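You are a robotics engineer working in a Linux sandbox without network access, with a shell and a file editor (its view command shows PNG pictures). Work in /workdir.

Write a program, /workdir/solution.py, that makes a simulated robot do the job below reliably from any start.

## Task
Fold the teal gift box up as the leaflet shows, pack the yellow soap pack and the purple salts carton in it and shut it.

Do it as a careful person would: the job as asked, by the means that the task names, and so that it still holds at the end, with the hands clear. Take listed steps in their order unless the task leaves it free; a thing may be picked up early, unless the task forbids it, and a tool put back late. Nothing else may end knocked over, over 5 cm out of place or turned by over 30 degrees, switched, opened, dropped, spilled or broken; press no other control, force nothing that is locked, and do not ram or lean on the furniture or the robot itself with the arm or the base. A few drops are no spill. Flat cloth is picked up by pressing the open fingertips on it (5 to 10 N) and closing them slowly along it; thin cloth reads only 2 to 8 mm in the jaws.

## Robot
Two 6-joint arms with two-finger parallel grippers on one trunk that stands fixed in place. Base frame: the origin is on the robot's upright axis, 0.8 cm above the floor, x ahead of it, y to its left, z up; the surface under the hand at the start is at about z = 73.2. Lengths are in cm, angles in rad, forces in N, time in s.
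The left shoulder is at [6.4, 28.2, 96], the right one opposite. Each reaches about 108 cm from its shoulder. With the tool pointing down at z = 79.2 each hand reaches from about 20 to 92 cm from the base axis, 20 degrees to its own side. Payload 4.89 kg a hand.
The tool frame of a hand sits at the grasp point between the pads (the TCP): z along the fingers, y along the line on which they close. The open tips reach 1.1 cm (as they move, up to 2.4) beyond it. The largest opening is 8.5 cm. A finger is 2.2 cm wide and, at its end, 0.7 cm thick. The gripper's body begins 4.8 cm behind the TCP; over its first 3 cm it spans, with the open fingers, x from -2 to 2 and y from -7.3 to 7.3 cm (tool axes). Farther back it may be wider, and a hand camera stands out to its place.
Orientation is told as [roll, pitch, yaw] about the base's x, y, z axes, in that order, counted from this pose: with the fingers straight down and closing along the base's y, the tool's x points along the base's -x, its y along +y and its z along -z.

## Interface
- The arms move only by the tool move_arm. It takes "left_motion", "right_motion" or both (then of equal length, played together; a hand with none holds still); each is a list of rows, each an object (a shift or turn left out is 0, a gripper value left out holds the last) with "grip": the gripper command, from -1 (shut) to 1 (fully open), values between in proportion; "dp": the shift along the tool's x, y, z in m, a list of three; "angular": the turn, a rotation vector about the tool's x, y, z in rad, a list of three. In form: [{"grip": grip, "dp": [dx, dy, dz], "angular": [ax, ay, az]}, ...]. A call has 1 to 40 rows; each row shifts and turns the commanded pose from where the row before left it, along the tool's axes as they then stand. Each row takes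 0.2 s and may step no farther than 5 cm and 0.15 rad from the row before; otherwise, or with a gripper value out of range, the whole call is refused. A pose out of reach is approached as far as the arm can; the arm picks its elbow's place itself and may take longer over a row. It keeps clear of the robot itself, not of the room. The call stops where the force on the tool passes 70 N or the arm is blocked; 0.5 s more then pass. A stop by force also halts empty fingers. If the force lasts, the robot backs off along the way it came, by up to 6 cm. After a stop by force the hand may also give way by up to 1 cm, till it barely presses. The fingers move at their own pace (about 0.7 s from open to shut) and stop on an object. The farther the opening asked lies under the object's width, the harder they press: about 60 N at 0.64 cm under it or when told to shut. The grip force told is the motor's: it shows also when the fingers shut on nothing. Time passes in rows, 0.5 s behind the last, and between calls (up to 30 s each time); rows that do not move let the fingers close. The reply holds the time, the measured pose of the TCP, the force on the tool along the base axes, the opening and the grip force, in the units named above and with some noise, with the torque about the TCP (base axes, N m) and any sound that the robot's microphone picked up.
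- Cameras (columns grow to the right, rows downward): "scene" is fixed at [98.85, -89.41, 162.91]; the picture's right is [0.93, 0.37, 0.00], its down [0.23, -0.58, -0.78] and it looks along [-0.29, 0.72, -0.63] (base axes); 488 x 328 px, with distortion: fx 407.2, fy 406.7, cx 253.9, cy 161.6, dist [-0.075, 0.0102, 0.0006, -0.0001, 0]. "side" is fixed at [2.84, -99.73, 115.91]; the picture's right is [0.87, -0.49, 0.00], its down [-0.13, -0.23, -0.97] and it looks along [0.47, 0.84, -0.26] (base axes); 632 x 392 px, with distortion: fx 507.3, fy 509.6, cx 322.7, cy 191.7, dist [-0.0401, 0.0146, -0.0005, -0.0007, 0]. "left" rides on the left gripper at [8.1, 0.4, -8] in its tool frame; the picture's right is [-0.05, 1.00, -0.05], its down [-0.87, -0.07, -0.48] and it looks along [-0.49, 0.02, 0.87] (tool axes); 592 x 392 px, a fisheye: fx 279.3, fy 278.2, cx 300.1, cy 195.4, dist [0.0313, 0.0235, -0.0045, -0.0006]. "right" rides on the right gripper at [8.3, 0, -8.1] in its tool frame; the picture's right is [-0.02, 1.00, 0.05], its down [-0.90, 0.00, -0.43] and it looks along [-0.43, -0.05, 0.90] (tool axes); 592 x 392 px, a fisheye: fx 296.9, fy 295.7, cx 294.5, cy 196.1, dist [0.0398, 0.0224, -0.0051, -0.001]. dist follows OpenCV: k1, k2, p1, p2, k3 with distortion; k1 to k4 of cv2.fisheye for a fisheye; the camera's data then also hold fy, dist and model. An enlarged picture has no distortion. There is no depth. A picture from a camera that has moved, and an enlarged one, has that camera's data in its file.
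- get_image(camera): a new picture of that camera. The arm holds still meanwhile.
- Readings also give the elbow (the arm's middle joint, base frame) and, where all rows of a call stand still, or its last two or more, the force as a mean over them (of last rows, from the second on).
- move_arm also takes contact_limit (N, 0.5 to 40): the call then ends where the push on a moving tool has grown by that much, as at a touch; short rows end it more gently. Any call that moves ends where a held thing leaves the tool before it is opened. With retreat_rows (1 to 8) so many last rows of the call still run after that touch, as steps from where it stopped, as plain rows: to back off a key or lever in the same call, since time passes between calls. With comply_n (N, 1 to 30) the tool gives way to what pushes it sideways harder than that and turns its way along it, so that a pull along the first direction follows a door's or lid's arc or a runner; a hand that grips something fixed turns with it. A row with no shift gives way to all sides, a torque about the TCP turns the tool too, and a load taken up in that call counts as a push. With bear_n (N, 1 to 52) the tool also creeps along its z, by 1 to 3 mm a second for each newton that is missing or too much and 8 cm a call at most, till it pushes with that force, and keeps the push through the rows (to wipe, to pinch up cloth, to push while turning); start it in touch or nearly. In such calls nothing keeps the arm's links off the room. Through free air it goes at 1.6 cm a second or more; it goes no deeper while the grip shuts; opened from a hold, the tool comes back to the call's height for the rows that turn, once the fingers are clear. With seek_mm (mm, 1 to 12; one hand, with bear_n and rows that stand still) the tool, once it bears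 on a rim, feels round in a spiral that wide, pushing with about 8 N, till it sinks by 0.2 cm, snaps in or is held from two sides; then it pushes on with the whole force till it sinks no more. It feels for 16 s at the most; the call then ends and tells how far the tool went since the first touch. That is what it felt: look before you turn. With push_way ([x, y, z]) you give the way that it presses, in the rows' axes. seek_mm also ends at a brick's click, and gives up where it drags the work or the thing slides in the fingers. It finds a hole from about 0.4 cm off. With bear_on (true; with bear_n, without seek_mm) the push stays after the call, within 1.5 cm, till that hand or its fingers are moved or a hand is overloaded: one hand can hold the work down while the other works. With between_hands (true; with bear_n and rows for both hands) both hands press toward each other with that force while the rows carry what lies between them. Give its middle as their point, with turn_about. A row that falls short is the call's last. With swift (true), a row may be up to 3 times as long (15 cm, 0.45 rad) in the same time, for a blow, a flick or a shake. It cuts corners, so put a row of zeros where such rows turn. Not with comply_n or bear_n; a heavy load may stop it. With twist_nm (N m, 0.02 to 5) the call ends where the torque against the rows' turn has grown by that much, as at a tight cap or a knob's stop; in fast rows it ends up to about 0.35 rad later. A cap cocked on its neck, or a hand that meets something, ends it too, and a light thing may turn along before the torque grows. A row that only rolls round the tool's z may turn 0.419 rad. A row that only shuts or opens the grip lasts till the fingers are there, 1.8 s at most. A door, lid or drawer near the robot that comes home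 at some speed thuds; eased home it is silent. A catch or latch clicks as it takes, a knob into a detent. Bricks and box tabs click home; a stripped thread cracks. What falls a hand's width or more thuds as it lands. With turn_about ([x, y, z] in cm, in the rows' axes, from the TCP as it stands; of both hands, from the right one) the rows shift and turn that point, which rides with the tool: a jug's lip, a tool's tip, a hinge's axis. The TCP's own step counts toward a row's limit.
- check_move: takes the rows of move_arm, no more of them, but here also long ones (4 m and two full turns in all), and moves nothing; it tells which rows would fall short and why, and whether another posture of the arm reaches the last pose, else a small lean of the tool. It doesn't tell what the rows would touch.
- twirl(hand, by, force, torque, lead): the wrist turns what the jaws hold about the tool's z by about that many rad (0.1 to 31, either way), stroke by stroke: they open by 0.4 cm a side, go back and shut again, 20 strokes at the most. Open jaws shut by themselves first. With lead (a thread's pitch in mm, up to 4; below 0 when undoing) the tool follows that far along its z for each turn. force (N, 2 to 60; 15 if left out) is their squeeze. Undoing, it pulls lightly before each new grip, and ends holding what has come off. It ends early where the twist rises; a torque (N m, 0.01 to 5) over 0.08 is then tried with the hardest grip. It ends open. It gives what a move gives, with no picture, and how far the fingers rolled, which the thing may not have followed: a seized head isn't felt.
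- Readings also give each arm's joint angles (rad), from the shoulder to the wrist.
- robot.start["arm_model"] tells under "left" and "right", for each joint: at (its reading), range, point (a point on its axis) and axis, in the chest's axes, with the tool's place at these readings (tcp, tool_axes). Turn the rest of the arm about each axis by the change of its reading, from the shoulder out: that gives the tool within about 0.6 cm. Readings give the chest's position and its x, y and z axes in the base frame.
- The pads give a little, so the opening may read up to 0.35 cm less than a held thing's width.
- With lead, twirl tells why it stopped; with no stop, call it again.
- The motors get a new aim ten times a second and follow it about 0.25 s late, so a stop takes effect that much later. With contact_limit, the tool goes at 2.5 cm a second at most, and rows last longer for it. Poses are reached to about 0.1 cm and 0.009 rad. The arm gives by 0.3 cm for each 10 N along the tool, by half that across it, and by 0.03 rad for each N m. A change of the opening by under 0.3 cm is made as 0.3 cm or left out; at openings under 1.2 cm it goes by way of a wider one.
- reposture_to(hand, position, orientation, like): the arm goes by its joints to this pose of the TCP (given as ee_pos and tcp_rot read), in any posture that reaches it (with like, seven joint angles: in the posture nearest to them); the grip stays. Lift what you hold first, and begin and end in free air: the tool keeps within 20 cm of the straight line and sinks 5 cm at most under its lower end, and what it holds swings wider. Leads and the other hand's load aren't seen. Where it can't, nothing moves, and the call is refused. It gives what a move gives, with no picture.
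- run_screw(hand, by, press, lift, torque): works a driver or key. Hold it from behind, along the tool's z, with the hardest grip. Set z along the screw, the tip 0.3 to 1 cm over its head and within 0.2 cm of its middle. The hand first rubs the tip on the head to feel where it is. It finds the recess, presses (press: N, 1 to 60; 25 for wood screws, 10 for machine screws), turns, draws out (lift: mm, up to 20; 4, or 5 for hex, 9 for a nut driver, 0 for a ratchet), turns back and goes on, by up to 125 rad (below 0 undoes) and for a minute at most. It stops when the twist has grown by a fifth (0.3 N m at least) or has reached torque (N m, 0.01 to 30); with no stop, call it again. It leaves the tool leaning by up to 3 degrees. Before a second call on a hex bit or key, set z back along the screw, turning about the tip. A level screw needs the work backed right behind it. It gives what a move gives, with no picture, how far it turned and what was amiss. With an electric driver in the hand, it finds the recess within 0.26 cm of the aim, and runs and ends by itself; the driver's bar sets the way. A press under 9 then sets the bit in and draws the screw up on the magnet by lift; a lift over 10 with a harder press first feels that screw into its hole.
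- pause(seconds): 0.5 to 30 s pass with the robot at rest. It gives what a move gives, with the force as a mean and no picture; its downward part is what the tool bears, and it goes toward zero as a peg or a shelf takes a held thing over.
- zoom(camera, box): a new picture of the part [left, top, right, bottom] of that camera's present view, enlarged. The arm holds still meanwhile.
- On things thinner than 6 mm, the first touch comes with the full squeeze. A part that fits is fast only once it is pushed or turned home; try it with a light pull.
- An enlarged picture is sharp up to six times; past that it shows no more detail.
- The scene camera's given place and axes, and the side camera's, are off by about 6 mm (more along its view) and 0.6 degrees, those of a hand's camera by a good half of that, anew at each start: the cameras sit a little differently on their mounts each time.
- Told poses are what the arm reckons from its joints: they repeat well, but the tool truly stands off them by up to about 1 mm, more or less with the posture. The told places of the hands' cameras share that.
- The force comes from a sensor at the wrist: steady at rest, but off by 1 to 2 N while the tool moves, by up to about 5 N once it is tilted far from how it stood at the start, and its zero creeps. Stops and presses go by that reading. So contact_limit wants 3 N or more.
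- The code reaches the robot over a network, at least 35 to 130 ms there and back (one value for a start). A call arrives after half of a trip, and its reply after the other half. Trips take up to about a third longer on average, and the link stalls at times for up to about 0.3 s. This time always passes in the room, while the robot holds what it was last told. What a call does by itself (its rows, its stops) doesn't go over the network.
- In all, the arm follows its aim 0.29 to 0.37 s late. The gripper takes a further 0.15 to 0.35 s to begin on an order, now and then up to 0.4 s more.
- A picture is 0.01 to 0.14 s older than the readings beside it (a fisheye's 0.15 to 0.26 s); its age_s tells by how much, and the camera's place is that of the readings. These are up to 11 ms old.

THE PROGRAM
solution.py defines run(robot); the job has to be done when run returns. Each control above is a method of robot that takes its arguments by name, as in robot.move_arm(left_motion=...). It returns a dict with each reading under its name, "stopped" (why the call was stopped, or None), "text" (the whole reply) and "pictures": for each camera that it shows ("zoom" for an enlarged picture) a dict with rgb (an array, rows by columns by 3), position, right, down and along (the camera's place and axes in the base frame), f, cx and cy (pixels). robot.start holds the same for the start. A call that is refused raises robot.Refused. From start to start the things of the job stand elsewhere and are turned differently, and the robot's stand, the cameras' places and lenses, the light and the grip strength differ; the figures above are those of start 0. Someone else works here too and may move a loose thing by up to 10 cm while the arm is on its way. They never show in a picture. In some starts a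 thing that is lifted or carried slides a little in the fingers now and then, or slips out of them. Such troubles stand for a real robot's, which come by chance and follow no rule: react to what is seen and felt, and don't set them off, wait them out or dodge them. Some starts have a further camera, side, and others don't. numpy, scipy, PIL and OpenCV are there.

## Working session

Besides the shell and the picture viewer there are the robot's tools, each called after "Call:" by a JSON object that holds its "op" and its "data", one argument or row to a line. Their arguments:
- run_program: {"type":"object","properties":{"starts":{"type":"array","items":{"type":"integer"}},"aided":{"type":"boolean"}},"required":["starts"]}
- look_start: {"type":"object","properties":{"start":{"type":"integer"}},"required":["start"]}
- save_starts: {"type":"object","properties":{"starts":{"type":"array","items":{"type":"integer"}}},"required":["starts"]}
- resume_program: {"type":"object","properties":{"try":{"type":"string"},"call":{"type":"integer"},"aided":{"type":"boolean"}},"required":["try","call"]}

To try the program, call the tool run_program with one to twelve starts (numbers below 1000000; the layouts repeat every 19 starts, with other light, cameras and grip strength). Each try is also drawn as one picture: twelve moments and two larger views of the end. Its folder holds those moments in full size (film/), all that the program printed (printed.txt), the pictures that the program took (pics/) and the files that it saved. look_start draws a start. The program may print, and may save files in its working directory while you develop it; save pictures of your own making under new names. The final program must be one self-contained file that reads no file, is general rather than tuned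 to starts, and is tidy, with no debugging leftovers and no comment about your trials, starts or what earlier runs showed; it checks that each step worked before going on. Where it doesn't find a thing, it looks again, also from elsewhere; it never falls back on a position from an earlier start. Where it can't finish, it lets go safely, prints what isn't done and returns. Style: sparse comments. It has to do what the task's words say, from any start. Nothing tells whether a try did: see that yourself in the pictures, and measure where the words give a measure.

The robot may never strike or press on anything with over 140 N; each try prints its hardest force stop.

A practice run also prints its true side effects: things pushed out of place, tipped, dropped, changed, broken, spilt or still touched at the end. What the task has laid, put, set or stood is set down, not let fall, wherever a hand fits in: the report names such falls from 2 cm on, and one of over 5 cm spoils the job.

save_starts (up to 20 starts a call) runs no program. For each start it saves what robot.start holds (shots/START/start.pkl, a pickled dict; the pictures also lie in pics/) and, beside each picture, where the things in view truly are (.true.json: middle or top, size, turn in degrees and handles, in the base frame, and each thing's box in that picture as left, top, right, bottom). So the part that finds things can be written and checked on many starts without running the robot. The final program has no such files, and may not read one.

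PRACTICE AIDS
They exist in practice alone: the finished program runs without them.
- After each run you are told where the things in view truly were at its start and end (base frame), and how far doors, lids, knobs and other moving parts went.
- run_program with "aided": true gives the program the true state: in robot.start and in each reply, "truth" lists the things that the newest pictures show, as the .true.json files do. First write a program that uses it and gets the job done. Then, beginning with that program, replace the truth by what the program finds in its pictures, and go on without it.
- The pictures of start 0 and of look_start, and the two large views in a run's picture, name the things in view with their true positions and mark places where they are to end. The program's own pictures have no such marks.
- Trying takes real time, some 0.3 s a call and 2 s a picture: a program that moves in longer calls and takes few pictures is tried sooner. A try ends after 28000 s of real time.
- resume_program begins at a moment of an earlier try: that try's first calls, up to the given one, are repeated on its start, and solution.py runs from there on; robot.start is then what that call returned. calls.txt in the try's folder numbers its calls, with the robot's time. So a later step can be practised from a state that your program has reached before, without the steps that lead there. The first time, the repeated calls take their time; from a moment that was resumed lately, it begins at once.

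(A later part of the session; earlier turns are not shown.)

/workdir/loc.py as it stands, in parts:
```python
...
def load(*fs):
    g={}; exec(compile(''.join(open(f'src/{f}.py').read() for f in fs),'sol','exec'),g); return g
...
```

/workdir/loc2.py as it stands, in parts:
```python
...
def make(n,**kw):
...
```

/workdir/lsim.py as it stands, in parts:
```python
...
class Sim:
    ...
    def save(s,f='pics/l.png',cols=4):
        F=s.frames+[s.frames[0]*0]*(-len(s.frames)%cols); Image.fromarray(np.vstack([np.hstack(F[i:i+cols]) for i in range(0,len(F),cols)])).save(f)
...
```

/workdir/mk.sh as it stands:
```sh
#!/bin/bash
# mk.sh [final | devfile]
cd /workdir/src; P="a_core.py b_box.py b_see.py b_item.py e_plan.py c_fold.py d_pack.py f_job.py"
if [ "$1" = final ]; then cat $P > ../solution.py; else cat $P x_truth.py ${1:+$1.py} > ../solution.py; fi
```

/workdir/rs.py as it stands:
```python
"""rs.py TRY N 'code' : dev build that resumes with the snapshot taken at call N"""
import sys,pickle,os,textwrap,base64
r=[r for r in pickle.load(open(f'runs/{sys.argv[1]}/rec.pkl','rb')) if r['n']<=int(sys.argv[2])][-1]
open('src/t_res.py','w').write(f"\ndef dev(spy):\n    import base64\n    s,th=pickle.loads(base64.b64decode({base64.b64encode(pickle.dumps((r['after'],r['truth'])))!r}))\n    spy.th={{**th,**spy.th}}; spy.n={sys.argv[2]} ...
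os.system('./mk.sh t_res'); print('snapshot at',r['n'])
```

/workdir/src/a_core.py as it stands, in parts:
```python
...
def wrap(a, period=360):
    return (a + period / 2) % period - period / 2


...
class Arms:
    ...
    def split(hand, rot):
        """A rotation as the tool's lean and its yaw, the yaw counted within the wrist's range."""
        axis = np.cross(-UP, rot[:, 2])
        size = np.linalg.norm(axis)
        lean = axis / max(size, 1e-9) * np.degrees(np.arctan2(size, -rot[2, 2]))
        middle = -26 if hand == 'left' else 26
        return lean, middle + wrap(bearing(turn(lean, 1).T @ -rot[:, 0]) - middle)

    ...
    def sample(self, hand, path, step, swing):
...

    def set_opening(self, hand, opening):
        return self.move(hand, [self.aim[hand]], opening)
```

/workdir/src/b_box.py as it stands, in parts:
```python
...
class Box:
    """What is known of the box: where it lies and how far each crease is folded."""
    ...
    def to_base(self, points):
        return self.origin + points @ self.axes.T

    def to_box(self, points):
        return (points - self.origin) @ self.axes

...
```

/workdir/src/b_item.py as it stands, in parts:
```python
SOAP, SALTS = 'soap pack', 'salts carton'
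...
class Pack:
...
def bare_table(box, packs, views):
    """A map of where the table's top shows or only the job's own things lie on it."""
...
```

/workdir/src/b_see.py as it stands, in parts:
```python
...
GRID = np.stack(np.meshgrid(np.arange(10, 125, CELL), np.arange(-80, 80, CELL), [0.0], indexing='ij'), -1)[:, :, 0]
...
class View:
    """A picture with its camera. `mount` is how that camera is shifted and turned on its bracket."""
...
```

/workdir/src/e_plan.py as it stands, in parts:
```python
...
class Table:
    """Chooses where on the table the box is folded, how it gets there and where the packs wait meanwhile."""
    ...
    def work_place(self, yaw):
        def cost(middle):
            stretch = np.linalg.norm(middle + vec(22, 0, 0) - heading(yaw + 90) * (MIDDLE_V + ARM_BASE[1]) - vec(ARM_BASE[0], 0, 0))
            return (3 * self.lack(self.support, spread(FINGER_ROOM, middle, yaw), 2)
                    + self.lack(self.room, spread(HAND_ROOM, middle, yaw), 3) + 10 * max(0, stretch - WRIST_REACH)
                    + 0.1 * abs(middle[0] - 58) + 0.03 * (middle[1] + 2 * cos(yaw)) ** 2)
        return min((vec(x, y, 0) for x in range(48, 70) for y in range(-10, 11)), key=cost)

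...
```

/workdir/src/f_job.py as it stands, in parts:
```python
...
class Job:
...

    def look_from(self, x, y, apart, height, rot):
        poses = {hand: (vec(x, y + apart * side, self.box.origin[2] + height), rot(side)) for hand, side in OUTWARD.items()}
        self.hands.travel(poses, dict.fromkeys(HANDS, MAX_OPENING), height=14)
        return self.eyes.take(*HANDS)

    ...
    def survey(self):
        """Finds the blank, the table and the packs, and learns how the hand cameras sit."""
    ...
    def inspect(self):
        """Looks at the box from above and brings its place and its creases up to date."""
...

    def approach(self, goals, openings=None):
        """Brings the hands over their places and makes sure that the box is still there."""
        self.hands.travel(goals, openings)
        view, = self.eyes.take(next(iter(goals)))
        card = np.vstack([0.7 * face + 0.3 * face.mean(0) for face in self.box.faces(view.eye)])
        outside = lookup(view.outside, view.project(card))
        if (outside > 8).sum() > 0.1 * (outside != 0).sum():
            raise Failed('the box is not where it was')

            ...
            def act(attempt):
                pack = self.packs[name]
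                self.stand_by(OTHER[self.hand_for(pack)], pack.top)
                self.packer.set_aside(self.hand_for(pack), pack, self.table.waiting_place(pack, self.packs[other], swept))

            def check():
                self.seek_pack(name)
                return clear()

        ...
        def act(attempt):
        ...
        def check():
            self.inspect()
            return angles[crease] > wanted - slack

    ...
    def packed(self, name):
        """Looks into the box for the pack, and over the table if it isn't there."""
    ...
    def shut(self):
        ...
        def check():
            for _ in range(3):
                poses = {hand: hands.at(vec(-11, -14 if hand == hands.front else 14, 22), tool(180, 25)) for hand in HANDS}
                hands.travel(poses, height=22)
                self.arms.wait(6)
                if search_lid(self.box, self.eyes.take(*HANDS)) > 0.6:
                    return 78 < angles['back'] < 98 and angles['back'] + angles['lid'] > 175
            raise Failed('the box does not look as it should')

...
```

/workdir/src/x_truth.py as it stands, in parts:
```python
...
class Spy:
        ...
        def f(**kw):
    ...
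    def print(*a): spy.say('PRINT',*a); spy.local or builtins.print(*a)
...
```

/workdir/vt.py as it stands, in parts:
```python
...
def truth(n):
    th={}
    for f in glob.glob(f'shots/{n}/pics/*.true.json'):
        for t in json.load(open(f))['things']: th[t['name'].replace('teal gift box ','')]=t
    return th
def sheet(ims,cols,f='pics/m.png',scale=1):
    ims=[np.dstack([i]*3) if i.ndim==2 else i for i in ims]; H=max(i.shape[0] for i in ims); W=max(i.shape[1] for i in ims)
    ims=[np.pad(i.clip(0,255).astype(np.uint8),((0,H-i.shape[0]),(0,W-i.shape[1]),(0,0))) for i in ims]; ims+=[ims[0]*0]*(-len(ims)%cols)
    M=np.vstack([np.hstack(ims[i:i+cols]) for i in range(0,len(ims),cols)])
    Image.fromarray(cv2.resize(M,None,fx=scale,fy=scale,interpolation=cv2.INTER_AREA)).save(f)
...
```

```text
truly, at the end (base frame, cm): teal gift box middle [59.0, -8.8, 74.9], turned -1.0 degrees; yellow soap pack middle [58.9, -11.3, 76.1], turned -1.0 degrees; teal gift box inside top [59.0, -8.6, 75.1], turned -1.0 degrees; purple salts carton middle [58.9, -5.9, 76.0], turned 179.0 degrees; teal gift box wall top middle [58.9, -16.1, 80.3], turned to 86.9 degrees (shut 90.0, open 0.0); teal gift box left front ear middle [54.6, -16.1, 77.6], turned to 89.6 degrees (shut 90.0, open 0.0); teal gift box left back ear middle [54.9, -1.4, 77.6], turned to 89.5 degrees (shut 90.0, open 0.0); teal gift box front wall middle [58.9, -16.5, 77.6], turned to 89.5 degrees (shut 90.0, open 0.0); teal gift box back wall middle [59.1, -1.1, 77.6], turned to 89.0 degrees (shut 90.0, open 0.0); teal gift box inner wall middle [58.9, -15.7, 77.7], turned to 92.3 degrees (shut 90.0, open 0.0); teal gift box left lid wing middle [52.4, -8.3, 77.9], turned to 94.4 degrees (shut 90.0, open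 0.0); teal gift box lid flap middle [58.9, -15.3, 77.4], turned to 86.3 degrees (shut 90.0, open 0.0); teal gift box left side middle [51.8, -8.7, 77.6], turned to 89.6 degrees (shut 90.0, open 0.0); teal gift box lid middle [59.0, -8.2, 79.9], turned to 93.7 degrees (shut 90.0, open 0.0); teal gift box right front ear middle [63.1, -16.2, 77.6], turned to 89.6 degrees (shut 90.0, open 0.0); teal gift box right back ear middle [63.3, -1.5, 77.6], turned to 89.6 degrees (shut 90.0, open 0.0)
truly, parts that move: teal gift box right lid wing turns from 90 (shut) to 0 (open) degrees: 0 at the start, 0 to 161.4 on the way, 95.7 at the end; teal gift box lid flap turns from 90 (shut) to 0 (open) degrees: 0 at the start, 0 to 115 on the way, 86.3 at the end; teal gift box lid turns from 90 (shut) to 0 (open) degrees: 0 at the start, -0.2 to 93.7 on the way, 93.7 at the end; teal gift box right back ear turns from 90 (shut) to 0 (open) degrees: 0 at the start, -70.4 to 148.5 on the way, 89.6 at the end; teal gift box back wall turns from 90 (shut) to 0 (open) degrees: -0 at the start, -0.9 to 90.5 on the way, 89 at the end; teal gift box left lid wing turns from 90 (shut) to 0 (open) degrees: 0 at the start, 0 to 159.3 on the way, 94.4 at the end; teal gift box right side turns from 90 (shut) to 0 (open) degrees: -0 at the start, -0 to 158.4 on the way, 90.4 at the end; teal gift box left front ear turns from 90 (shut) to 0 (open) degrees: -0 at the start, -66.6 to 150.4 on the way, 89.6 at the end
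The box is folded, packed and shut.

start 93: the program ran to its end; ended at 744 s after 388 calls; force stops 0; side effects: none; picture: runs/056_start93/film.png
truly, at the start (base frame, cm): teal gift box middle [65.7, 1.5, 74.5], turned 0.0 degrees; yellow soap pack middle [55.1, 37.6, 75.3], turned -71.0 degrees; teal gift box inside top [65.7, 1.7, 74.7], turned 0.0 degrees; purple salts carton middle [57.9, -28.4, 75.3], turned -80.0 degrees; teal gift box left lid wing middle [56.9, 21.9, 74.5], turned to 0.0 degrees (shut 90.0, open 0.0); teal gift box lid middle [65.6, 21.6, 74.5], turned to 0.0 degrees (shut 90.0, open 0.0); teal gift box lid flap middle [65.6, 30.9, 74.5], turned to 0.0 degrees (shut 90.0, open 0.0); teal gift box left back ear middle [55.9, 11.7, 74.5], turned to 0.0 degrees (shut 90.0, open 0.0); teal gift box back wall middle [65.7, 11.8, 74.5], turned to -0.0 degrees (shut 90.0, open 0.0); teal gift box right lid wing middle [74.3, 22.0, 74.5], turned to 0.0 degrees (shut 90.0, open 0.0); teal gift box left side middle [55.9, 1.4, 74.5], turned to -0.0 degrees (shut 90.0, open 0.0); teal gift box inner wall middle [65.8, -14.8, 74.5], turned to 0.0 degrees (shut 90.0, open 0.0); teal gift box right back ear middle [75.5, 11.8, 74.5], turned to 0.0 degrees (shut 90.0, open 0.0); teal gift box wall top middle [65.8, -11.8, 74.5], turned to -0.0 degrees (shut 90.0, open 0.0); teal gift box front wall middle [65.8, -8.8, 74.5], turned to -0.0 degrees (shut 90.0, open 0.0); teal gift box left front ear middle [56.0, -8.8, 74.5], turned to -0.0 degrees (shut 90.0, open 0.0)
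truly, at the end (base frame, cm): teal gift box middle [52.1, -6.9, 74.5], turned -1.0 degrees; yellow soap pack middle [52.1, -9.4, 75.6], turned -1.0 degrees; teal gift box inside top [52.1, -6.7, 74.7], turned -1.0 degrees; purple salts carton middle [52.0, -3.9, 75.6], turned -1.0 degrees; teal gift box wall top middle [52.0, -14.2, 79.9], turned to 89.2 degrees (shut 90.0, open 0.0); teal gift box left front ear middle [47.7, -14.2, 77.2], turned to 89.6 degrees (shut 90.0, open 0.0); teal gift box left back ear middle [47.9, 0.5, 77.2], turned to 89.5 degrees (shut 90.0, open 0.0); teal gift box front wall middle [52.0, -14.6, 77.2], turned to 89.5 degrees (shut 90.0, open 0.0); teal gift box back wall middle [52.2, 0.9, 77.2], turned to 87.8 degrees (shut 90.0, open 0.0); teal gift box inner wall middle [52.0, -13.9, 77.2], turned to 90.0 degrees (shut 90.0, open 0.0); teal gift box left lid wing middle [45.5, -6.3, 77.5], turned to 94.7 degrees (shut 90.0, open 0.0); teal gift box lid flap middle [52.0, -13.4, 77.0], turned to 85.0 degrees (shut 90.0, open 0.0); teal gift box left side middle [44.9, -6.8, 77.2], turned to 89.7 degrees (shut 90.0, open 0.0); teal gift box lid middle [52.1, -6.2, 79.5], turned to 94.8 degrees (shut 90.0, open 0.0); teal gift box right front ear middle [56.2, -14.3, 77.2], turned to 89.6 degrees (shut 90.0, open 0.0); teal gift box right back ear middle [56.4, 0.4, 77.2], turned to 89.5 degrees (shut 90.0, open 0.0)
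truly, parts that move: teal gift box left lid wing turns from 90 (shut) to 0 (open) degrees: 0 at the start, 0 to 159.8 on the way, 94.7 at the end; teal gift box lid turns from 90 (shut) to 0 (open) degrees: 0 at the start, -0.8 to 94.8 on the way, 94.8 at the end; teal gift box lid flap turns from 90 (shut) to 0 (open) degrees: 0 at the start, 0 to 108.6 on the way, 85 at the end; teal gift box left back ear turns from 90 (shut) to 0 (open) degrees: 0 at the start, -65.9 to 149 on the way, 89.5 at the end; teal gift box back wall turns from 90 (shut) to 0 (open) degrees: -0 at the start, -1.5 to 90.5 on the way, 87.8 at the end; teal gift box right lid wing turns from 90 (shut) to 0 (open) degrees: 0 at the start, 0 to 161.3 on the way, 95.6 at the end; teal gift box left side turns from 90 (shut) to 0 (open) degrees: -0 at the start, -0 to 157 on the way, 89.7 at the end; teal gift box inner wall turns from 90 (shut) to 0 (open) degrees: 0 at the start, 0 to 129.9 on the way, 90 at the end
set the salts carton aside: the salts carton is not squarely in the jaws
The box is folded, packed and shut.
```

```bash
cd /workdir; grep -E "pick|carry|set_down|overhang|pack_|PRINT|let_go|push_f" runs/056_start18/log.txt | sed -n 7,24p | cut -c1-150; grep -n -E "lift_lid|swing|let_go" runs/056_start87/log.txt | head -12 | cut -c1-200
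```

```text
53 set_down t=81 salts=51.4,46.0,75.2,180 w=5.77/0
203 pick t=446 w=7.2/0
204 pick t=447 w=7.2/0
  == overhang [-0.01  0.04  0.  ]
217 carry t=466 soap=48.9,-29.3,82.4,-82 w=4.99/18
218 carry t=471 lid=-1 soap=49.7,11.8,75.5,0 w=4.97/0 !! stopped in row 18 (right hand): the held thing left the tool; the commanded pose is now the m
PRINT pack the soap: the right hand was stopped (stopped in row 18 (right hand): the held thing left the tool; the commanded pose is now the measured 
219 let_go t=472 w=6.16/0
220 let_go t=473
221 let_go t=475 w=6.16/0
229 push_forward t=492 soap=49.7,16.1,75.5,0 w=4.0/0
237 push_forward t=508 soap=49.6,17.6,75.5,2 w=4.0/0
246 pick t=521 w=7.2/0
247 pick t=523 w=7.2/0
  == overhang [ 0.1 -0.  -0. ]
254 carry t=533 salts=51.5,46.1,82.3,-180 w=4.97/3
255 carry t=536 salts=49.8,16.0,82.2,-178 w=4.97/2
  == overhang [ 0.11  0.   -0.  ]
216:272 lift_lid t=553 F=90 w=3.48/0
217:273 lift_lid t=555 Lw=97 w=0.29/34
218:274 lift_lid t=558 lid=3 Lw=96 box=58.0,-8.7,1 TILT1 soap=58.2,-11.6,75.4,1 TILT1 salts=57.9,-6.3,75.5,1 TILT1 w=0.29/34
219:275 lift_lid t=562 lid=2 box=58.0,-8.7,1 soap=58.2,-11.6,75.4,1 salts=57.9,-6.3,75.5,1 rF=1,-2,13
220:276 lift_lid t=564 lid=0 Lw=97 box=58.1,-8.8,1 salts=57.9,-6.2,75.4,1 w=0.29/34
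221:277 lift_lid t=565 Lw=95 w=3.0/0
222:278 lift_lid t=567 w=3.0/0
224:280 swing_lid t=571 !! the left forearm leant on something, up to 49 N | hardest press of base, trunk or arm so far: 33 N | stopped in row 9 (left hand): the arm was blocked; the commanded pose is
226:281 let_go t=573 box=58.1,-8.7,1 soap=58.2,-11.5,75.4,1 !! the left forearm leant on something, up to 15 N | hardest press of base, trunk or arm so far: 33 N
227:282 let_go t=575 !! hardest press of base, trunk or arm so far: 33 N
236:294 swing_lid t=597 F=90 B=23 box=58.1,-8.8,1 soap=58.3,-11.6,75.4,1 salts=58.0,-6.2,75.4,1 !! the left forearm leant on something, up to 23 N | hardest press of base, trunk or arm so far: 33 N | 
238:295 let_go t=598 box=58.2,-8.8,1 soap=58.3,-11.5,75.4,1 salts=58.0,-6.2,75.4,2 !! the left forearm leant on something, up to 7 N | hardest press of base, trunk or arm so far: 33 N
```

```bash
cd /workdir && ls runs/056_start87/film | head -20; python3 -c "
from PIL import Image
import glob
a=Image.open('runs/056_start87/pics/000_scene.png').convert('RGB'); f=sorted(glob.glob('runs/056_start87/film/*')); b=Image.open(f[10]).convert('RGB'); print(a.size,b.size)
b.thumbnail((600,400)); im=Image.new('RGB',(a.width+b.width,max(a.height,b.height))); im.paste(a,(0,0)); im.paste(b,(a.width,0)); im.save('pics/m87.png')"
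```

```text
00_0s.png
01_25s.png
02_61s.png
03_86s.png
04_117s.png
05_171s.png
06_218s.png
07_304s.png
08_376s.png
09_469s.png
10_643s.png
11_688s.png
(488, 328) (640, 400)
```

View /workdir/pics/m87.png

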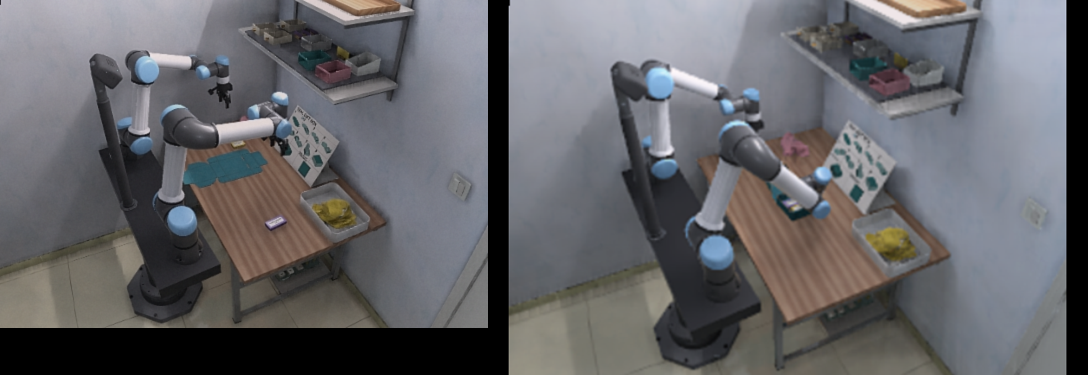

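```bash
cd /workdir && grep -n "def \|^class " lsim.py | head -40; cat loc2.py | head -30; cat vt.py | head -30; python3 -c "
import pickle
s=pickle.load(open('shots/11/start.pkl','rb')); m=s['arm_model']['left']; print(m)"; grep -l "leant on" runs/*/log.txt; grep -E "== measure" runs/045_start11/log.txt | tail -1 | cut -c1-100; grep -o "box=[^ ]*" runs/045_start11/log.txt | tail -1
```

```text
6:def mir(p): return [(-x,y) for x,y in p]
7:def flip(p): return [(x,-y) for x,y in p]
8:def rc(w,a,b,w2=None): w2=w if w2 is None else w2; return [(-w,a),(w,a),(w2,b),(-w2,b)]
22:def fk(h,q):
28:def ik(h,p,R,q):
35:def ext(w): return 1.1+np.sqrt(5.75**2-(w/2-.57)**2)-4.4
36:class Refused(Exception): pass
37:class Sim:
39:    def __init__(s,box=(58,-6,0),z=74.4,items=((60,42,20),(60,-42,60)),muf=0.8,mut=0.35,muc=0.8,K=0.625,tau=0.0135,angles=None,strong={},verbose=True):
41:        def geom(n,poly):
44:        def kids(par): return ''.join(f'<body name="{n}"><joint name="{n}" pos="{S(list(v[1])+[0])}" axis="{v[2][0]} {v[2][1]} 0" armature="2e-5" damping="{0.0006*v[4]}"/>{geom(n,v[3])}{kids(n)}</body>' for n,v in PAN.items() if v[0]==par)
73:    def play(s,a,b,T):
118:    def reply(s,stopped=None):
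128:    def move_arm(s,left_motion=None,right_motion=None,contact_limit=None,swift=False,**kw):
144:    def report(s):
146:    def pause(s,seconds): s.warp=seconds/.3; s.play(s.cmd,s.cmd,.3); s.warp=1; s.d.time+=seconds-.3; return s.reply()
147:    def get_image(s,camera): r=s.reply(); r['pictures']={camera:None}; return r
149:    def snap(s):
156:    def save(s,f='pics/l.png',cols=4):
"""offline run of the job with the vision replaced by the model's true state: loc2.py layout steps [simargs]"""
import sys,lsim,pickle,json,glob,numpy as np
def make(n,**kw):
    g={}; exec(compile(''.join(open(f'src/{f}.py').read() for f in 'a_core b_box b_see b_item e_plan c_fold d_pack f_job x_truth'.split()),'sol','exec'),g)
    th={}
    for m in(n,n+19):
        for f in glob.glob(f'shots/{m}/pics/*.true.json'):
            for t in json.load(open(f))['things']: th[t['name']]=t
    B=th['teal gift box']; st=[pickle.load(open(f'shots/{m}/start.pkl','rb')) for m in(n,n+19)]
    s=lsim.Sim(**dict(dict(box=(*B['centre'][:2],B['yaw']),z=B['foot_top_z'][0],items=[(*th[k]['centre'][:2],th[k]['yaw']) for k in('yellow soap pack','purple salts carton')]),**kw))
    V=[g['View'](p,np.zeros(6)) for x in st for p in x['pictures'].values()]
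    T=lambda:{t['name'].replace('teal gift box ',''):t for t in s.reply()['truth']}
    class Blind:
        vote=outside=np.zeros((2,2)); eye=np.zeros(3); project=staticmethod(lambda p:p[...,:2])
    class Eyes:
        def __init__(e,arms): e.arms=arms; e.mounts={h:np.zeros(6) for h in('left','right')}; e.first=[Blind]*3
        def take(e,*c): e.arms.wait(.5); return [Blind]*len(c)
    def crease(b,v,c,a=None): b.angles[c]=T()[g['true_name'](c,b.mirror)]['now']
    def fit(b,v,creases=(),**k):
        t=T()['teal gift box']; b.origin[:2]=t['centre'][:2]; b.yaw+=g['wrap'](t['yaw']-b.yaw); [crease(b,v,c) for c in creases]; return 1
    def packs(v,z):
        t=T(); return {m:g['Pack'](m,np.r_[t[k]['centre'][:2],z],t[k]['yaw'],np.array(t[k]['size'][:2])) for m,k in((g['SOAP'],'yellow soap pack'),(g['SALTS'],'purple salts carton'))}
    bt=g['bare_table']; g.update(Eyes=Eyes,fit_box=fit,search_box=fit,search_folds=lambda b,v,cs,a:[crease(b,v,c) for c in cs],search_ear=crease,find_packs=packs,bare_table=lambda b,p,v:bt(b,p,V))
    g['Packer'].overhang=lambda *a:np.zeros(3)
    return g,s
if __name__=='__main__':
    g,s=make(int(sys.argv[1]),**eval(sys.argv[3] if len(sys.argv)>3 else '{}'))
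    def dev(spy):
        job=g['Job'](spy)
        for st in sys.argv[2].split(','): getattr(job,st)(); s.snap()
import pickle,json,glob,time,sys
import numpy as np
np.set_printoptions(precision=2,suppress=True,linewidth=200)
import os
PARTS=[p for p in('a_core','b_box','b_see','b_item','c_fold','d_pack','e_plan','f_job') if os.path.exists(f'/workdir/src/{p}.py')]
for f in PARTS: exec(compile(open(f'/workdir/src/{f}.py').read(),f'src/{f}.py','exec'))
from PIL import Image
def pic(f):
    c=json.load(open(f.replace('.png','.json')))
    for k in('position','right','down','along'): c[k]=np.array(c[k])
    c['rgb']=np.array(Image.open(f).convert('RGB')); return c
def truth(n):
    th={}
    for f in glob.glob(f'shots/{n}/pics/*.true.json'):
        for t in json.load(open(f))['things']: th[t['name'].replace('teal gift box ','')]=t
    return th
def sheet(ims,cols,f='pics/m.png',scale=1):
    ims=[np.dstack([i]*3) if i.ndim==2 else i for i in ims]; H=max(i.shape[0] for i in ims); W=max(i.shape[1] for i in ims)
    ims=[np.pad(i.clip(0,255).astype(np.uint8),((0,H-i.shape[0]),(0,W-i.shape[1]),(0,0))) for i in ims]; ims+=[ims[0]*0]*(-len(ims)%cols)
    M=np.vstack([np.hstack(ims[i:i+cols]) for i in range(0,len(ims),cols)])
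    Image.fromarray(cv2.resize(M,None,fx=scale,fy=scale,interpolation=cv2.INTER_AREA)).save(f)
def true_box(things):
    """least squares over all flat pivots"""
    P={'left lid wing':(-6.71,20.1),'right lid wing':(6.71,20.1),'lid':(0,12.98),'lid flap':(0,27.28),'back wall':(0,7.65),'front wall':(0,-7.65),'wall top':(0,-12.96),'inner wall':(0,-13.63),'left side':(-7.15,0),'right side':(7.15,0)}
    a,b=[],[]
    for t in things:
        n=t['name'].replace('teal gift box ','')
        if n in P and 'pivot' in t: a.append(P[n]); b.append(t['pivot'][:2])
        if n=='teal gift box': a.append((0,0)); b.append(t['centre'][:2])
    a=np.array(a)@[1,1j]; b=np.array(b)@[1,1j]; r=np.sum((b-b.mean())*np.conj(a-a.mean())); r/=abs(r); o=b.mean()-r*a.mean()
{'at': [0.00052, 0.00541, 0.0, 1.81968, 1.82579, 1.57149, 0.0], 'range': [[-2.96706, 2.96706], [-1.65806, 1.95477], [0.0, 0.0], [0.03491, 2.86234], [-1.15192, 4.76475], [-2.96706, 2.96706], [-3.05433, 3.05433]], 'point': [[6.0, 42.0, 0.0], [5.99, 28.2, 0.0], [5.99, 28.2, 0.0], [6.23, 41.3, 42.5], [44.17, 41.28, 32.64], [44.16, 28.58, 32.64], [54.17, 28.58, 22.65]], 'axis': [[0.0, 0.0, -1.0], [0.0006, 1.0, 0.0], [0.0, 0.0, 0.0], [0.0006, 1.0, 0.0], [-0.0006, -1.0, 0.0], [1.0, -0.0006, 0.0007], [-0.0007, -0.0007, 1.0]], 'slides': [False, False, False, False, False, False, False], 'tcp': [54.18, 28.59, 8.44], 'tool_axes': [[-1.0, 0.0006, -0.0007], [0.0006, 1.0, 0.0007], [0.0007, 0.0007, -1.0]]}
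runs/056_start87/log.txt
  == measure 0.91 n=230 err [ 0.14 -0.14] -0.1 F=90/90 fl=44/49 Rs=90/89 Rw=115/96 Rbe=85/87 Ls=90/8
box=57.3,-10.4,-1
```

```bash
cd /workdir && sed -n 20,34p lsim.py && cat > w.py <<'E'
exec(open('vt.py').read())
import lsim
out=[]
for n in range(19):
    th={**truth(n),**truth(n+19)}; st=[pickle.load(open(f'shots/{m}/start.pkl','rb')) for m in(n,n+19)]
    V=[View(p,np.zeros(6)) for x in st for k,p in x['pictures'].items() if k!='side']
    B=th['teal gift box']; box=Box((*B['centre'][:2],B['foot_top_z'][0]),B['yaw'])
    packs=[Pack(m,np.array(th[k]['centre']),th[k]['yaw'],np.array(th[k]['size'][:2])) for m,k in((SOAP,'yellow soap pack'),(SALTS,'purple salts carton'))]
    bare=bare_table(box,packs,V); T=Table(bare); yaw=0 if wrap(box.yaw-90)<0 else 180
    ys=GRID[...,1][bare&(abs(GRID[...,0]-55)<8)]
    tw=th.get('towel',{}).get('centre')
    print(n,'towel',tw,'table y',ys.min(),ys.max(),'x0',GRID[...,0][bare].min(),'yaw',yaw,'work',T.work_place(yaw)[:2],'packs y',[round(p.top[1]) for p in packs])
    out.append(bare[::-1,::-1]*255)
sheet(out,7,scale=.45)
E
python3 w.py
```

```text
S=lambda v:' '.join('%g'%(x/100) for x in np.ravel(v))
AM=pickle.load(open('/workdir/shots/0/start.pkl','rb'))['arm_model']
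def fk(h,q):
    m=AM[h]; R=np.eye(3); t=A(0,0,96); P=[];X=[]
    for i in range(7):
        p=np.array(m['point'][i]);a=np.array(m['axis'][i]); P.append(R@p+t); X.append(R@a)
        Q=Rot.from_rotvec(a*(q[i]-m['at'][i])).as_matrix(); t=t+R@(p-Q@p); R=R@Q
    return R@np.array(m['tcp'])+t,R@np.array(m['tool_axes']).T,np.array(P),np.array(X)
def ik(h,p,R,q):
    rg=np.array(AM[h]['range'])
    for it in range(25):
        t,Q,P,X=fk(h,q); e=np.r_[(p-t)/30,Rot.from_matrix(R@Q.T).as_rotvec()]
        if np.abs(e).max()<1e-3: break
        J=np.vstack([np.cross(X,t-P).T/30,X.T]); q=np.clip(q+J.T@np.linalg.solve(J@J.T+1e-4*np.eye(6),e),rg[:,0],rg[:,1])
    return q,np.abs(e).max(),P,X
0 towel None table y -53.0 68.0 x0 29.0 yaw 180 work [55.  4.] packs y [-27, 42]
1 towel [86.9, 48.6, 76.0] table y -59.0 61.0 x0 30.5 yaw 180 work [58.  2.] packs y [37, -35]
2 towel [84.8, 44.9, 76.6] table y -58.0 63.5 x0 26.5 yaw 0 work [55. -1.] packs y [31, -26]
3 towel None table y -60.5 59.0 x0 33.5 yaw 180 work [58.  2.] packs y [32, -38]
4 towel [90.7, 41.6, 75.9] table y -61.0 61.0 x0 28.5 yaw 180 work [58.  2.] packs y [37, -34]
5 towel [71.6, 50.2, 77.2] table y -56.0 67.5 x0 16.5 yaw 180 work [49.  6.] packs y [40, -30]
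6 towel [93.7, 56.3, 77.0] table y -52.0 67.5 x0 40.5 yaw 0 work [64.  7.] packs y [45, -28]
7 towel None table y -52.5 66.5 x0 30.5 yaw 180 work [57.  2.] packs y [-25, 39]
8 towel [77.4, 48.1, 77.0] table y -59.0 62.5 x0 22.5 yaw 180 work [54.  4.] packs y [38, -32]
9 towel None table y -57.5 63.0 x0 32.5 yaw 0 work [58. -2.] packs y [38, -31]
10 towel [74.9, 49.9, 76.1] table y -56.5 65.0 x0 23.5 yaw 180 work [50.  3.] packs y [-27, 39]
11 towel [81.5, 37.5, 76.8] table y -66.5 55.0 x0 23.0 yaw 0 work [56. -2.] packs y [25, -43]
12 towel [82.2, 63.7, 77.2] table y -45.0 76.5 x0 28.5 yaw 180 work [55.  3.] packs y [55, -18]
13 towel [80.7, 48.2, 77.3] table y -57.5 64.5 x0 26.0 yaw 0 work [58.  0.] packs y [-32, 38]
14 towel [87.5, 48.1, 77.0] table y -58.5 62.0 x0 34.5 yaw 0 work [58. -2.] packs y [-29, 40]
15 towel [90.3, 44.5, 77.2] table y -60.0 61.0 x0 34.5 yaw 0 work [58. -2.] packs y [-32, 32]
16 towel [96.3, 43.1, 77.4] table y -59.0 64.5 x0 34.0 yaw 0 work [58. -2.] packs y [-37, 34]
17 towel [72.5, 50.2, 77.0] table y -56.5 66.0 x0 19.0 yaw 0 work [51. -2.] packs y [38, -28]
18 towel [71.1, 52.9, 76.9] table y -54.0 67.0 x0 19.5 yaw 180 work [53.  9.] packs y [-29, 45]
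```

```bash
cd /workdir && cat > w2.py <<'E'
"""w2.py LAYOUT: kinematic dry run; farthest sideways reach of the arm's links by step"""
import sys,numpy as np,lsim,loc2,collections
g,s=loc2.make(int(sys.argv[1]),verbose=False)
Arms=g['Arms']; far=collections.OrderedDict(); Q={h:np.array(lsim.AM[h]['at']) for h in g['HANDS']}
pl=Arms.play
def play(a,paths,openings=None,step=4.0,swift=False,*r,**k):
    fr=sys._getframe(1); names=[]
    while fr: names.append(fr.f_code.co_name); fr=fr.f_back
    tag=[n for n in names if n not in('play','move','stroke','shift','wait','set_opening','travel','approach','act','persist','check','look_from')][0]
    for h,path in paths.items():
        for p,R in a.sample(h,path,step,17 if swift else 8.4):
            Q[h],e,P,X=lsim.ik(h,p,R,Q[h]); sg=g['OUTWARD'][h]
            v=(round(P[4][1]*sg,1),round(P[3][1]*sg,1),P[4][[0,2]].round().tolist())+((round(g['flank'](h,p,R),1),) if 'flank' in g else ())
            far[h,tag]=max(far.get((h,tag),v),v)
    return pl(a,paths,openings,step,swift,*r,**k)
Arms.play=play
job=g['Job'](s)
try:
    for st in(sys.argv[2] if len(sys.argv)>2 else 'survey,fold_sides,fold_ears,fold_front,fold_lid_edges,pack,shut').split(','):
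        if st=='shut': g['search_lid']=lambda b,v:b.angles.update(back=90,lid=90) or 1
        getattr(job,st)()
except Exception as e: print('ERR',repr(e))
print(job.box.origin,job.box.middle)
for k,v in far.items():
    if v[0]>41: print(k,v)
E
(time python3 w2.py 11 > o11.txt 2>&1 &  python3 w2.py 3 > o3.txt 2>&1; wait) 2>&1 | grep real; cat o11.txt o3.txt | cut -c1-150
```

```text
real	0m44.908s
ERR Failed('could not fold a side up')
[55.42  9.38 74.22] [49.13  9.67 74.22]
('left', 'look_widely') (np.float64(48.1), np.float64(43.4), [53.0, 115.0])
('right', 'look_widely') (np.float64(44.0), np.float64(41.5), [46.0, 125.0])
('left', 'survey') (np.float64(43.9), np.float64(40.9), [37.0, 124.0])
('right', 'survey') (np.float64(43.9), np.float64(40.9), [37.0, 124.0])
('left', 'pick') (np.float64(42.1), np.float64(41.2), [37.0, 122.0])
('left', 'carry') (np.float64(48.1), np.float64(44.6), [53.0, 102.0])
('left', 'set_down') (np.float64(48.1), np.float64(44.7), [53.0, 101.0])
('left', 'set_aside') (np.float64(48.1), np.float64(44.5), [53.0, 102.0])
('right', 'fold_panel') (np.float64(44.0), np.float64(41.5), [46.0, 125.0])
('left', 'fold_panel') (np.float64(44.0), np.float64(41.5), [46.0, 125.0])
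ERR Failed('could not fold a side up')
[71.12  5.18 74.72] [64.93  4.02 74.72]
('left', 'look_widely') (np.float64(49.9), np.float64(44.4), [59.0, 115.0])
('right', 'look_widely') (np.float64(44.1), np.float64(41.9), [52.0, 124.0])
('left', 'survey') (np.float64(44.1), np.float64(41.9), [52.0, 124.0])
('right', 'survey') (np.float64(44.1), np.float64(41.9), [52.0, 124.0])
('left', 'pick') (np.float64(44.0), np.float64(42.6), [60.0, 104.0])
('left', 'squeeze') (np.float64(44.0), np.float64(42.6), [60.0, 101.0])
('left', 'carry') (np.float64(49.9), np.float64(45.5), [59.0, 102.0])
('left', 'set_down') (np.float64(49.9), np.float64(45.6), [59.0, 101.0])
('left', 'set_aside') (np.float64(49.9), np.float64(45.4), [59.0, 103.0])
('left', 'fold_panel') (np.float64(44.0), np.float64(41.5), [46.0, 125.0])
('right', 'fold_panel') (np.float64(44.0), np.float64(41.5), [46.0, 125.0])
```

```bash
cd /workdir && cat > w2.py <<'E'
"""w2.py LAYOUT [min]: purely kinematic dry run; farthest sideways reach of wrist 1 / elbow by step, IK failures"""
import sys,numpy as np,lsim,loc2,collections
from scipy.spatial.transform import Rotation
g,s=loc2.make(int(sys.argv[1]),verbose=False)
Arms=g['Arms']; far=collections.OrderedDict(); Q={h:np.array(lsim.AM[h]['at']) for h in g['HANDS']}; bad=collections.Counter()
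def play(a,paths,openings=None,step=4.0,swift=False,*r,**k):
    fr=sys._getframe(1); names=[]
    while fr: names.append(fr.f_code.co_name); fr=fr.f_back
    tag=[n for n in names if n not in('play','move','stroke','shift','wait','set_opening','travel','approach','act','persist','check','look_from','<lambda>')][0]
    for h,path in paths.items():
        for p,R in a.sample(h,path,step,17 if swift else 8.4):
            Q[h],e,P,X=lsim.ik(h,p,R,Q[h]); sg=g['OUTWARD'][h]; a.aim[h]=p,R
            if e>0.01: bad[h,tag]+=1
            v=(round(float(P[4][1]*sg),1),round(float(P[3][1]*sg),1),round(float(P[5][1]*sg),1),P[4][[0,2]].round().tolist())+((round(float(a.flank(h,p,R)),1),) if hasattr(a,'flank') else ())
            far[h,tag]=max(far.get((h,tag),v),v)
    return tag!='feel_table'
Arms.play=play; op=Arms.pose; Arms.pose=lambda a,h:a.aim[h] if hasattr(a,'aim') else op(a,h); Arms.wait=lambda a,t:0; Arms.grip_force=lambda a,h:20; Arms.opening=lambda a,h:5
Job=g['Job']; Job.feel_table=lambda j:j.box.origin.__setitem__(2,s.z if hasattr(s,'z') and s.z>5 else 74.3)
def persist(j,what,act,check): act(0); check()
Job.persist=persist; le=g['Folder'].lift_edge
def lift_edge(*a):
    try: le(*a)
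    except g['Failed']: pass
g['Folder'].lift_edge=lift_edge
job=Job(s); job.survey(); packs=job.packs
g.update(fit_box=lambda *a,**k:1,search_folds=lambda *a:0,search_ear=lambda *a:0,find_packs=lambda *a:packs,search_lid=lambda b,v:1)
for st in 'fold_sides,fold_ears,fold_front,fold_lid_edges,pack,shut'.split(','): getattr(job,st)()
print('layout',sys.argv[1],'middle',job.box.middle,'yaw',job.box.yaw,'ik',dict(bad))
for k,v in far.items():
    if v[0]>float(sys.argv[2]) and k[0]=='left': print(k[1],v)
E
python3 w2.py 11 45; python3 w2.py 3 45; python3 w2.py 6 50
```

```text
layout 3 middle [58.   2.  74.7] yaw 180.0 ik {('right', 'inspect'): 2}
look_widely (49.9, 44.4, 37.4, [59.0, 115.0])
pick (49.9, 45.5, 37.4, [59.0, 102.0])
squeeze (49.9, 45.5, 37.4, [59.0, 101.0])
carry (49.9, 45.5, 37.4, [59.0, 102.0])
set_down (49.9, 45.6, 37.4, [59.0, 101.0])
set_aside (49.9, 45.4, 37.4, [59.0, 103.0])
raise_front (46.9, 43.7, 34.3, [46.0, 104.0])
roll_in (51.0, 48.0, 39.2, [30.0, 96.0])
push_forward (45.9, 43.4, 33.2, [49.0, 102.0])
tuck (47.2, 44.2, 34.6, [46.0, 100.0])Traceback (most recent call last):
  File "/workdir/w2.py", line 27, in <module>
    for st in 'fold_sides,fold_ears,fold_front,fold_lid_edges,pack,shut'.split(','): getattr(job,st)()
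                                                                                     ~~~~~~~~~~~~~~~^^
  File "sol", line 1342, in pack
  File "/workdir/w2.py", line 19, in persist
    def persist(j,what,act,check): act(0); check()
                                           ~~~~~^^
  File "sol", line 1343, in <lambda>
  File "sol", line 1323, in packed
  File "sol", line 1158, in inspect
  File "sol", line 682, in travel
Failed: the hands are in each other's way
Traceback (most recent call last):
  File "/workdir/w2.py", line 27, in <module>
    for st in 'fold_sides,fold_ears,fold_front,fold_lid_edges,pack,shut'.split(','): getattr(job,st)()
                                                                                     ~~~~~~~~~~~~~~~^^
  File "sol", line 1342, in pack
  File "/workdir/w2.py", line 19, in persist
    def persist(j,what,act,check): act(0); check()
                                           ~~~~~^^
  File "sol", line 1343, in <lambda>
  File "sol", line 1323, in packed
  File "sol", line 1158, in inspect
  File "sol", line 682, in travel
Failed: the hands are in each other's way
```

```bash
cd /workdir && cat > /tmp/dbg.py <<'E'
src=open('/workdir/w2.py').read().replace("job=Job(s)","""tv=g['Folder'].travel
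def travel(f,goals,*a,**k):
    try: tv(f,goals,*a,**k)
    except g['Failed']:
        for h in goals: print(h,f.box.to_box(f.arms.aim[h][0]),f.arms.split(h,f.arms.aim[h][1]),f.box.to_box(goals[h][0]),f.arms.split(h,goals[h][1]))
        print(f.box.origin,f.box.yaw); raise SystemExit
g['Folder'].travel=travel
job=Job(s)""")
import sys; sys.path.insert(0,'/workdir'); exec(src)
E
python3 /tmp/dbg.py 11 45
```

```text
left [-4.   36.   18.44] (array([ 0., -0.,  0.]), np.float64(0.0)) [ 6. 24. 18.] (array([ 0., 15., -0.]), np.float64(0.0))
right [ 0.   51.   10.44] (array([ 0., -0.,  0.]), np.float64(0.0)) [ 6. -1. 18.] (array([ 0., 15., -0.]), np.float64(0.0))
[57.  -8.3 74.2] 0.0
```

```bash
cd /workdir && python3 - <<'E'
s=open('w2.py').read()
s=s.replace("job=Job(s)","""def packed(j,name):
    j.inspect(); j.packs[name].top=j.box.to_base(np.array([0,-2.6,2.2])); j.packs[name].yaw=j.box.yaw; return True
Job.packed=packed
job=Job(s)""")
open('w2.py','w').write(s)
E
for n in 11 6 15 12; do python3 w2.py $n 47; done; grep -E "^28[01]|^294" runs/056_start87/log.txt | cut -c1-330
```

```text
layout 11 middle [57.  -2.  74.2] yaw 0.0 ik {}
look_widely (48.1, 43.4, 35.6, [53.0, 115.0])
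pick (48.1, 44.7, 35.6, [53.0, 101.0])
squeeze (48.1, 44.7, 35.6, [53.0, 101.0])
carry (48.1, 44.6, 35.6, [53.0, 102.0])
set_down (48.1, 44.7, 35.6, [53.0, 101.0])
set_aside (48.1, 44.5, 35.6, [53.0, 102.0])
inspect (49.0, 40.9, 36.6, [37.0, 118.0])
stand_by (49.0, 40.9, 36.6, [37.0, 118.0])
swing_lid (49.6, 45.6, 37.2, [45.0, 99.0])
layout 6 middle [64.   7.  74.4] yaw 0.0 ik {}
look_widely (55.5, 46.1, 43.2, [55.0, 115.0])
pick (55.5, 48.3, 43.2, [55.0, 101.0])
squeeze (55.5, 48.3, 43.2, [55.0, 101.0])
carry (55.5, 48.1, 43.2, [55.0, 102.0])
set_down (55.5, 48.3, 43.2, [55.0, 101.0])
set_aside (55.4, 48.0, 43.2, [55.0, 102.0])
inspect (50.7, 43.7, 38.3, [48.0, 114.0])
stand_by (49.7, 40.8, 37.5, [37.0, 119.0])
bend (51.3, 46.0, 38.9, [52.0, 102.0])
seat_tabs (47.7, 42.7, 35.2, [48.0, 117.0])
free_hand (47.7, 42.7, 35.2, [48.0, 117.0])
shut (47.7, 42.7, 35.2, [48.0, 117.0])
lift_lid (47.7, 42.7, 35.2, [48.0, 117.0])
swing_lid (57.1, 49.2, 45.1, [51.0, 100.0])
layout 15 middle [58.  -2.  74.6] yaw 0.0 ik {}
swing_lid (49.7, 45.6, 37.3, [46.0, 99.0])
layout 12 middle [55.   2.  74.7] yaw 180.0 ik {}
inspect (54.7, 40.6, 43.2, [36.0, 119.0])
stand_by (54.7, 40.6, 43.2, [36.0, 119.0])
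roll_in (50.5, 48.0, 38.9, [27.0, 97.0])
pick (61.7, 51.1, 50.3, [48.0, 101.0])
squeeze (61.7, 51.1, 50.3, [48.0, 101.0])
carry (61.7, 50.7, 50.3, [48.0, 103.0])
tuck (47.1, 44.1, 34.5, [43.0, 100.0])
280 swing_lid t=571 !! the left forearm leant on something, up to 49 N | hardest press of base, trunk or arm so far: 33 N | stopped in row 9 (left hand): the arm was blocked; the commanded pose is now the measured one STOP
281 let_go t=573 box=58.1,-8.7,1 soap=58.2,-11.5,75.4,1 !! the left forearm leant on something, up to 15 N | hardest press of base, trunk or arm so far: 33 N
294 swing_lid t=597 F=90 B=23 box=58.1,-8.8,1 soap=58.3,-11.6,75.4,1 salts=58.0,-6.2,75.4,1 !! the left forearm leant on something, up to 23 N | hardest press of base, trunk or arm so far: 33 N | stopped in row 3 (left hand): the arm was blocked (forearm on something outside); the commanded pos STOP
```

```bash
cd /workdir && grep -E "set_down|set_aside" runs/056_start87/log.txt | head -3 | cut -c1-100; python3 rs.py 056_start87 278 "
hand=hands.back
first = hands.lid_pose(12, 0, 35, LID-2.5, 2.5)
def show(t): spy.say('AT',t,arms.reply['left_ee_pos'],arms.reply['left_joint angles'],arms.reply['left_elbow'])
for h,d in ((19,0),(19,2),(19,4),(19,5),(19,6),(19,7),(19,8),(19,2),(12,2),(12,4),(12,5),(12,6),(12,7),(12,4),(6,4),(6,5),(6,6),(6,7)):
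    p=hands.above((first[0] + job.box.axes[:, 1] * d, first[1]),h)
    arms.move(hand,[p],step=2 if d==0 else 0.7); show((h,d))
spy.get_image(camera='scene')
"
```

```text
38 set_down t=55 soap=64.6,37.0,75.1,0 lF=-1,-0,5 w=5.01/18
39 set_down t=57 w=5.76/0
40 set_aside t=59
snapshot at 266
```

Call:
{"op": "resume_program", "data": {
  "try": "056_start87",
  "call": 278,
  "aided": true
}}

```text
start 87: the program ran to its end; ended at 596 s after 19 calls; force stops 0; side effects: none; picture: runs/057_start87/film.png
truly, at the start (base frame, cm): teal gift box middle [56.3, 9.0, 74.3], turned 85.0 degrees; yellow soap pack middle [67.4, 25.3, 75.1], turned -4.0 degrees; teal gift box inside top [56.2, 9.0, 74.5], turned 85.0 degrees; purple salts carton middle [52.6, -42.6, 75.1], turned 3.0 degrees; towel middle [81.6, 37.5, 76.8], its own corners [[81.6, 28.2, 74.5], [87.7, 36.6, 74.5], [87.4, 48.4, 74.5], [75.8, 30.0, 77.5]], 20% lying open; teal gift box right side middle [57.2, 18.8, 74.3], turned to -0.0 degrees (shut 90.0, open 0.0); teal gift box right front ear middle [67.4, 17.8, 74.3], turned to -0.0 degrees (shut 90.0, open 0.0); teal gift box right back ear middle [47.0, 19.7, 74.3], turned to 0.0 degrees (shut 90.0, open 0.0); teal gift box front wall middle [66.6, 8.0, 74.3], turned to -0.0 degrees (shut 90.0, open 0.0); teal gift box wall top middle [69.6, 7.8, 74.3], turned to -0.0 degrees (shut 90.0, open 0.0); teal gift box left front ear middle [65.6, -1.7, 74.3], turned to -0.0 degrees (shut 90.0, open 0.0); teal gift box inner wall middle [72.5, 7.5, 74.3], turned to 0.0 degrees (shut 90.0, open 0.0); teal gift box left side middle [55.4, -0.8, 74.3], turned to -0.0 degrees (shut 90.0, open 0.0); teal gift box back wall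 middle [46.0, 10.0, 74.3], turned to -0.0 degrees (shut 90.0, open 0.0); teal gift box right lid wing middle [36.8, 19.6, 74.3], turned to 0.0 degrees (shut 90.0, open 0.0); gift box leaflet middle [94.6, -8.4, 87.5], turned -93.0 degrees
truly, at the end (base frame, cm): teal gift box middle [58.1, -8.6, 74.3], turned 1.0 degrees; yellow soap pack middle [58.2, -11.4, 75.4], turned 1.0 degrees; teal gift box inside top [58.1, -8.4, 74.5], turned 1.0 degrees; purple salts carton middle [57.9, -6.0, 75.4], turned 1.0 degrees; teal gift box wall top middle [58.2, -15.9, 79.7], turned to 88.8 degrees (shut 90.0, open 0.0); teal gift box front wall middle [58.2, -16.3, 77.0], turned to 89.5 degrees (shut 90.0, open 0.0); teal gift box inner wall middle [58.2, -15.5, 77.0], turned to 90.4 degrees (shut 90.0, open 0.0); teal gift box lid flap middle [57.5, 17.7, 84.2], turned to 48.6 degrees (shut 90.0, open 0.0); teal gift box right front ear middle [62.5, -15.8, 77.0], turned to 89.6 degrees (shut 90.0, open 0.0); teal gift box left front ear middle [54.0, -16.0, 77.0], turned to 89.6 degrees (shut 90.0, open 0.0); teal gift box right side middle [65.3, -8.4, 77.0], turned to 89.2 degrees (shut 90.0, open 0.0); teal gift box left side middle [50.9, -8.7, 77.0], turned to 89.2 degrees (shut 90.0, open 0.0); teal gift box lid middle [57.7, 10.5, 79.3], turned to -0.4 degrees (shut 90.0, open 0.0); teal gift box left lid wing middle [51.2, 9.9, 81.3], turned to 94.8 degrees (shut 90.0, open 0.0); teal gift box right lid wing middle [64.2, 10.1, 81.3], turned to 95.6 degrees (shut 90.0, open 0.0); teal gift box right back ear middle [62.2, -1.1, 77.0], turned to 87.8 degrees (shut 90.0, open 0.0)
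truly, parts that move: teal gift box right side turns from 90 (shut) to 0 (open) degrees: -0 at the start, -0 to 158.1 on the way, 89.2 at the end; teal gift box right front ear turns from 90 (shut) to 0 (open) degrees: -0 at the start, -69.5 to 147.5 on the way, 89.6 at the end; teal gift box right back ear turns from 90 (shut) to 0 (open) degrees: 0 at the start, -69.5 to 149.8 on the way, 87.8 at the end; teal gift box front wall turns from 90 (shut) to 0 (open) degrees: -0 at the start, -0 to 90.5 on the way, 89.5 at the end; teal gift box wall top turns from 90 (shut) to 0 (open) degrees: -0 at the start, -0 to 90.1 on the way, 88.8 at the end; teal gift box left front ear turns from 90 (shut) to 0 (open) degrees: -0 at the start, -69.5 to 152.4 on the way, 89.6 at the end; teal gift box inner wall turns from 90 (shut) to 0 (open) degrees: 0 at the start, 0 to 129.1 on the way, 90.4 at the end; teal gift box left side turns from 90 (shut) to 0 (open) degrees: -0 at the start, -0 to 158.1 on the way, 89.2 at the end
```

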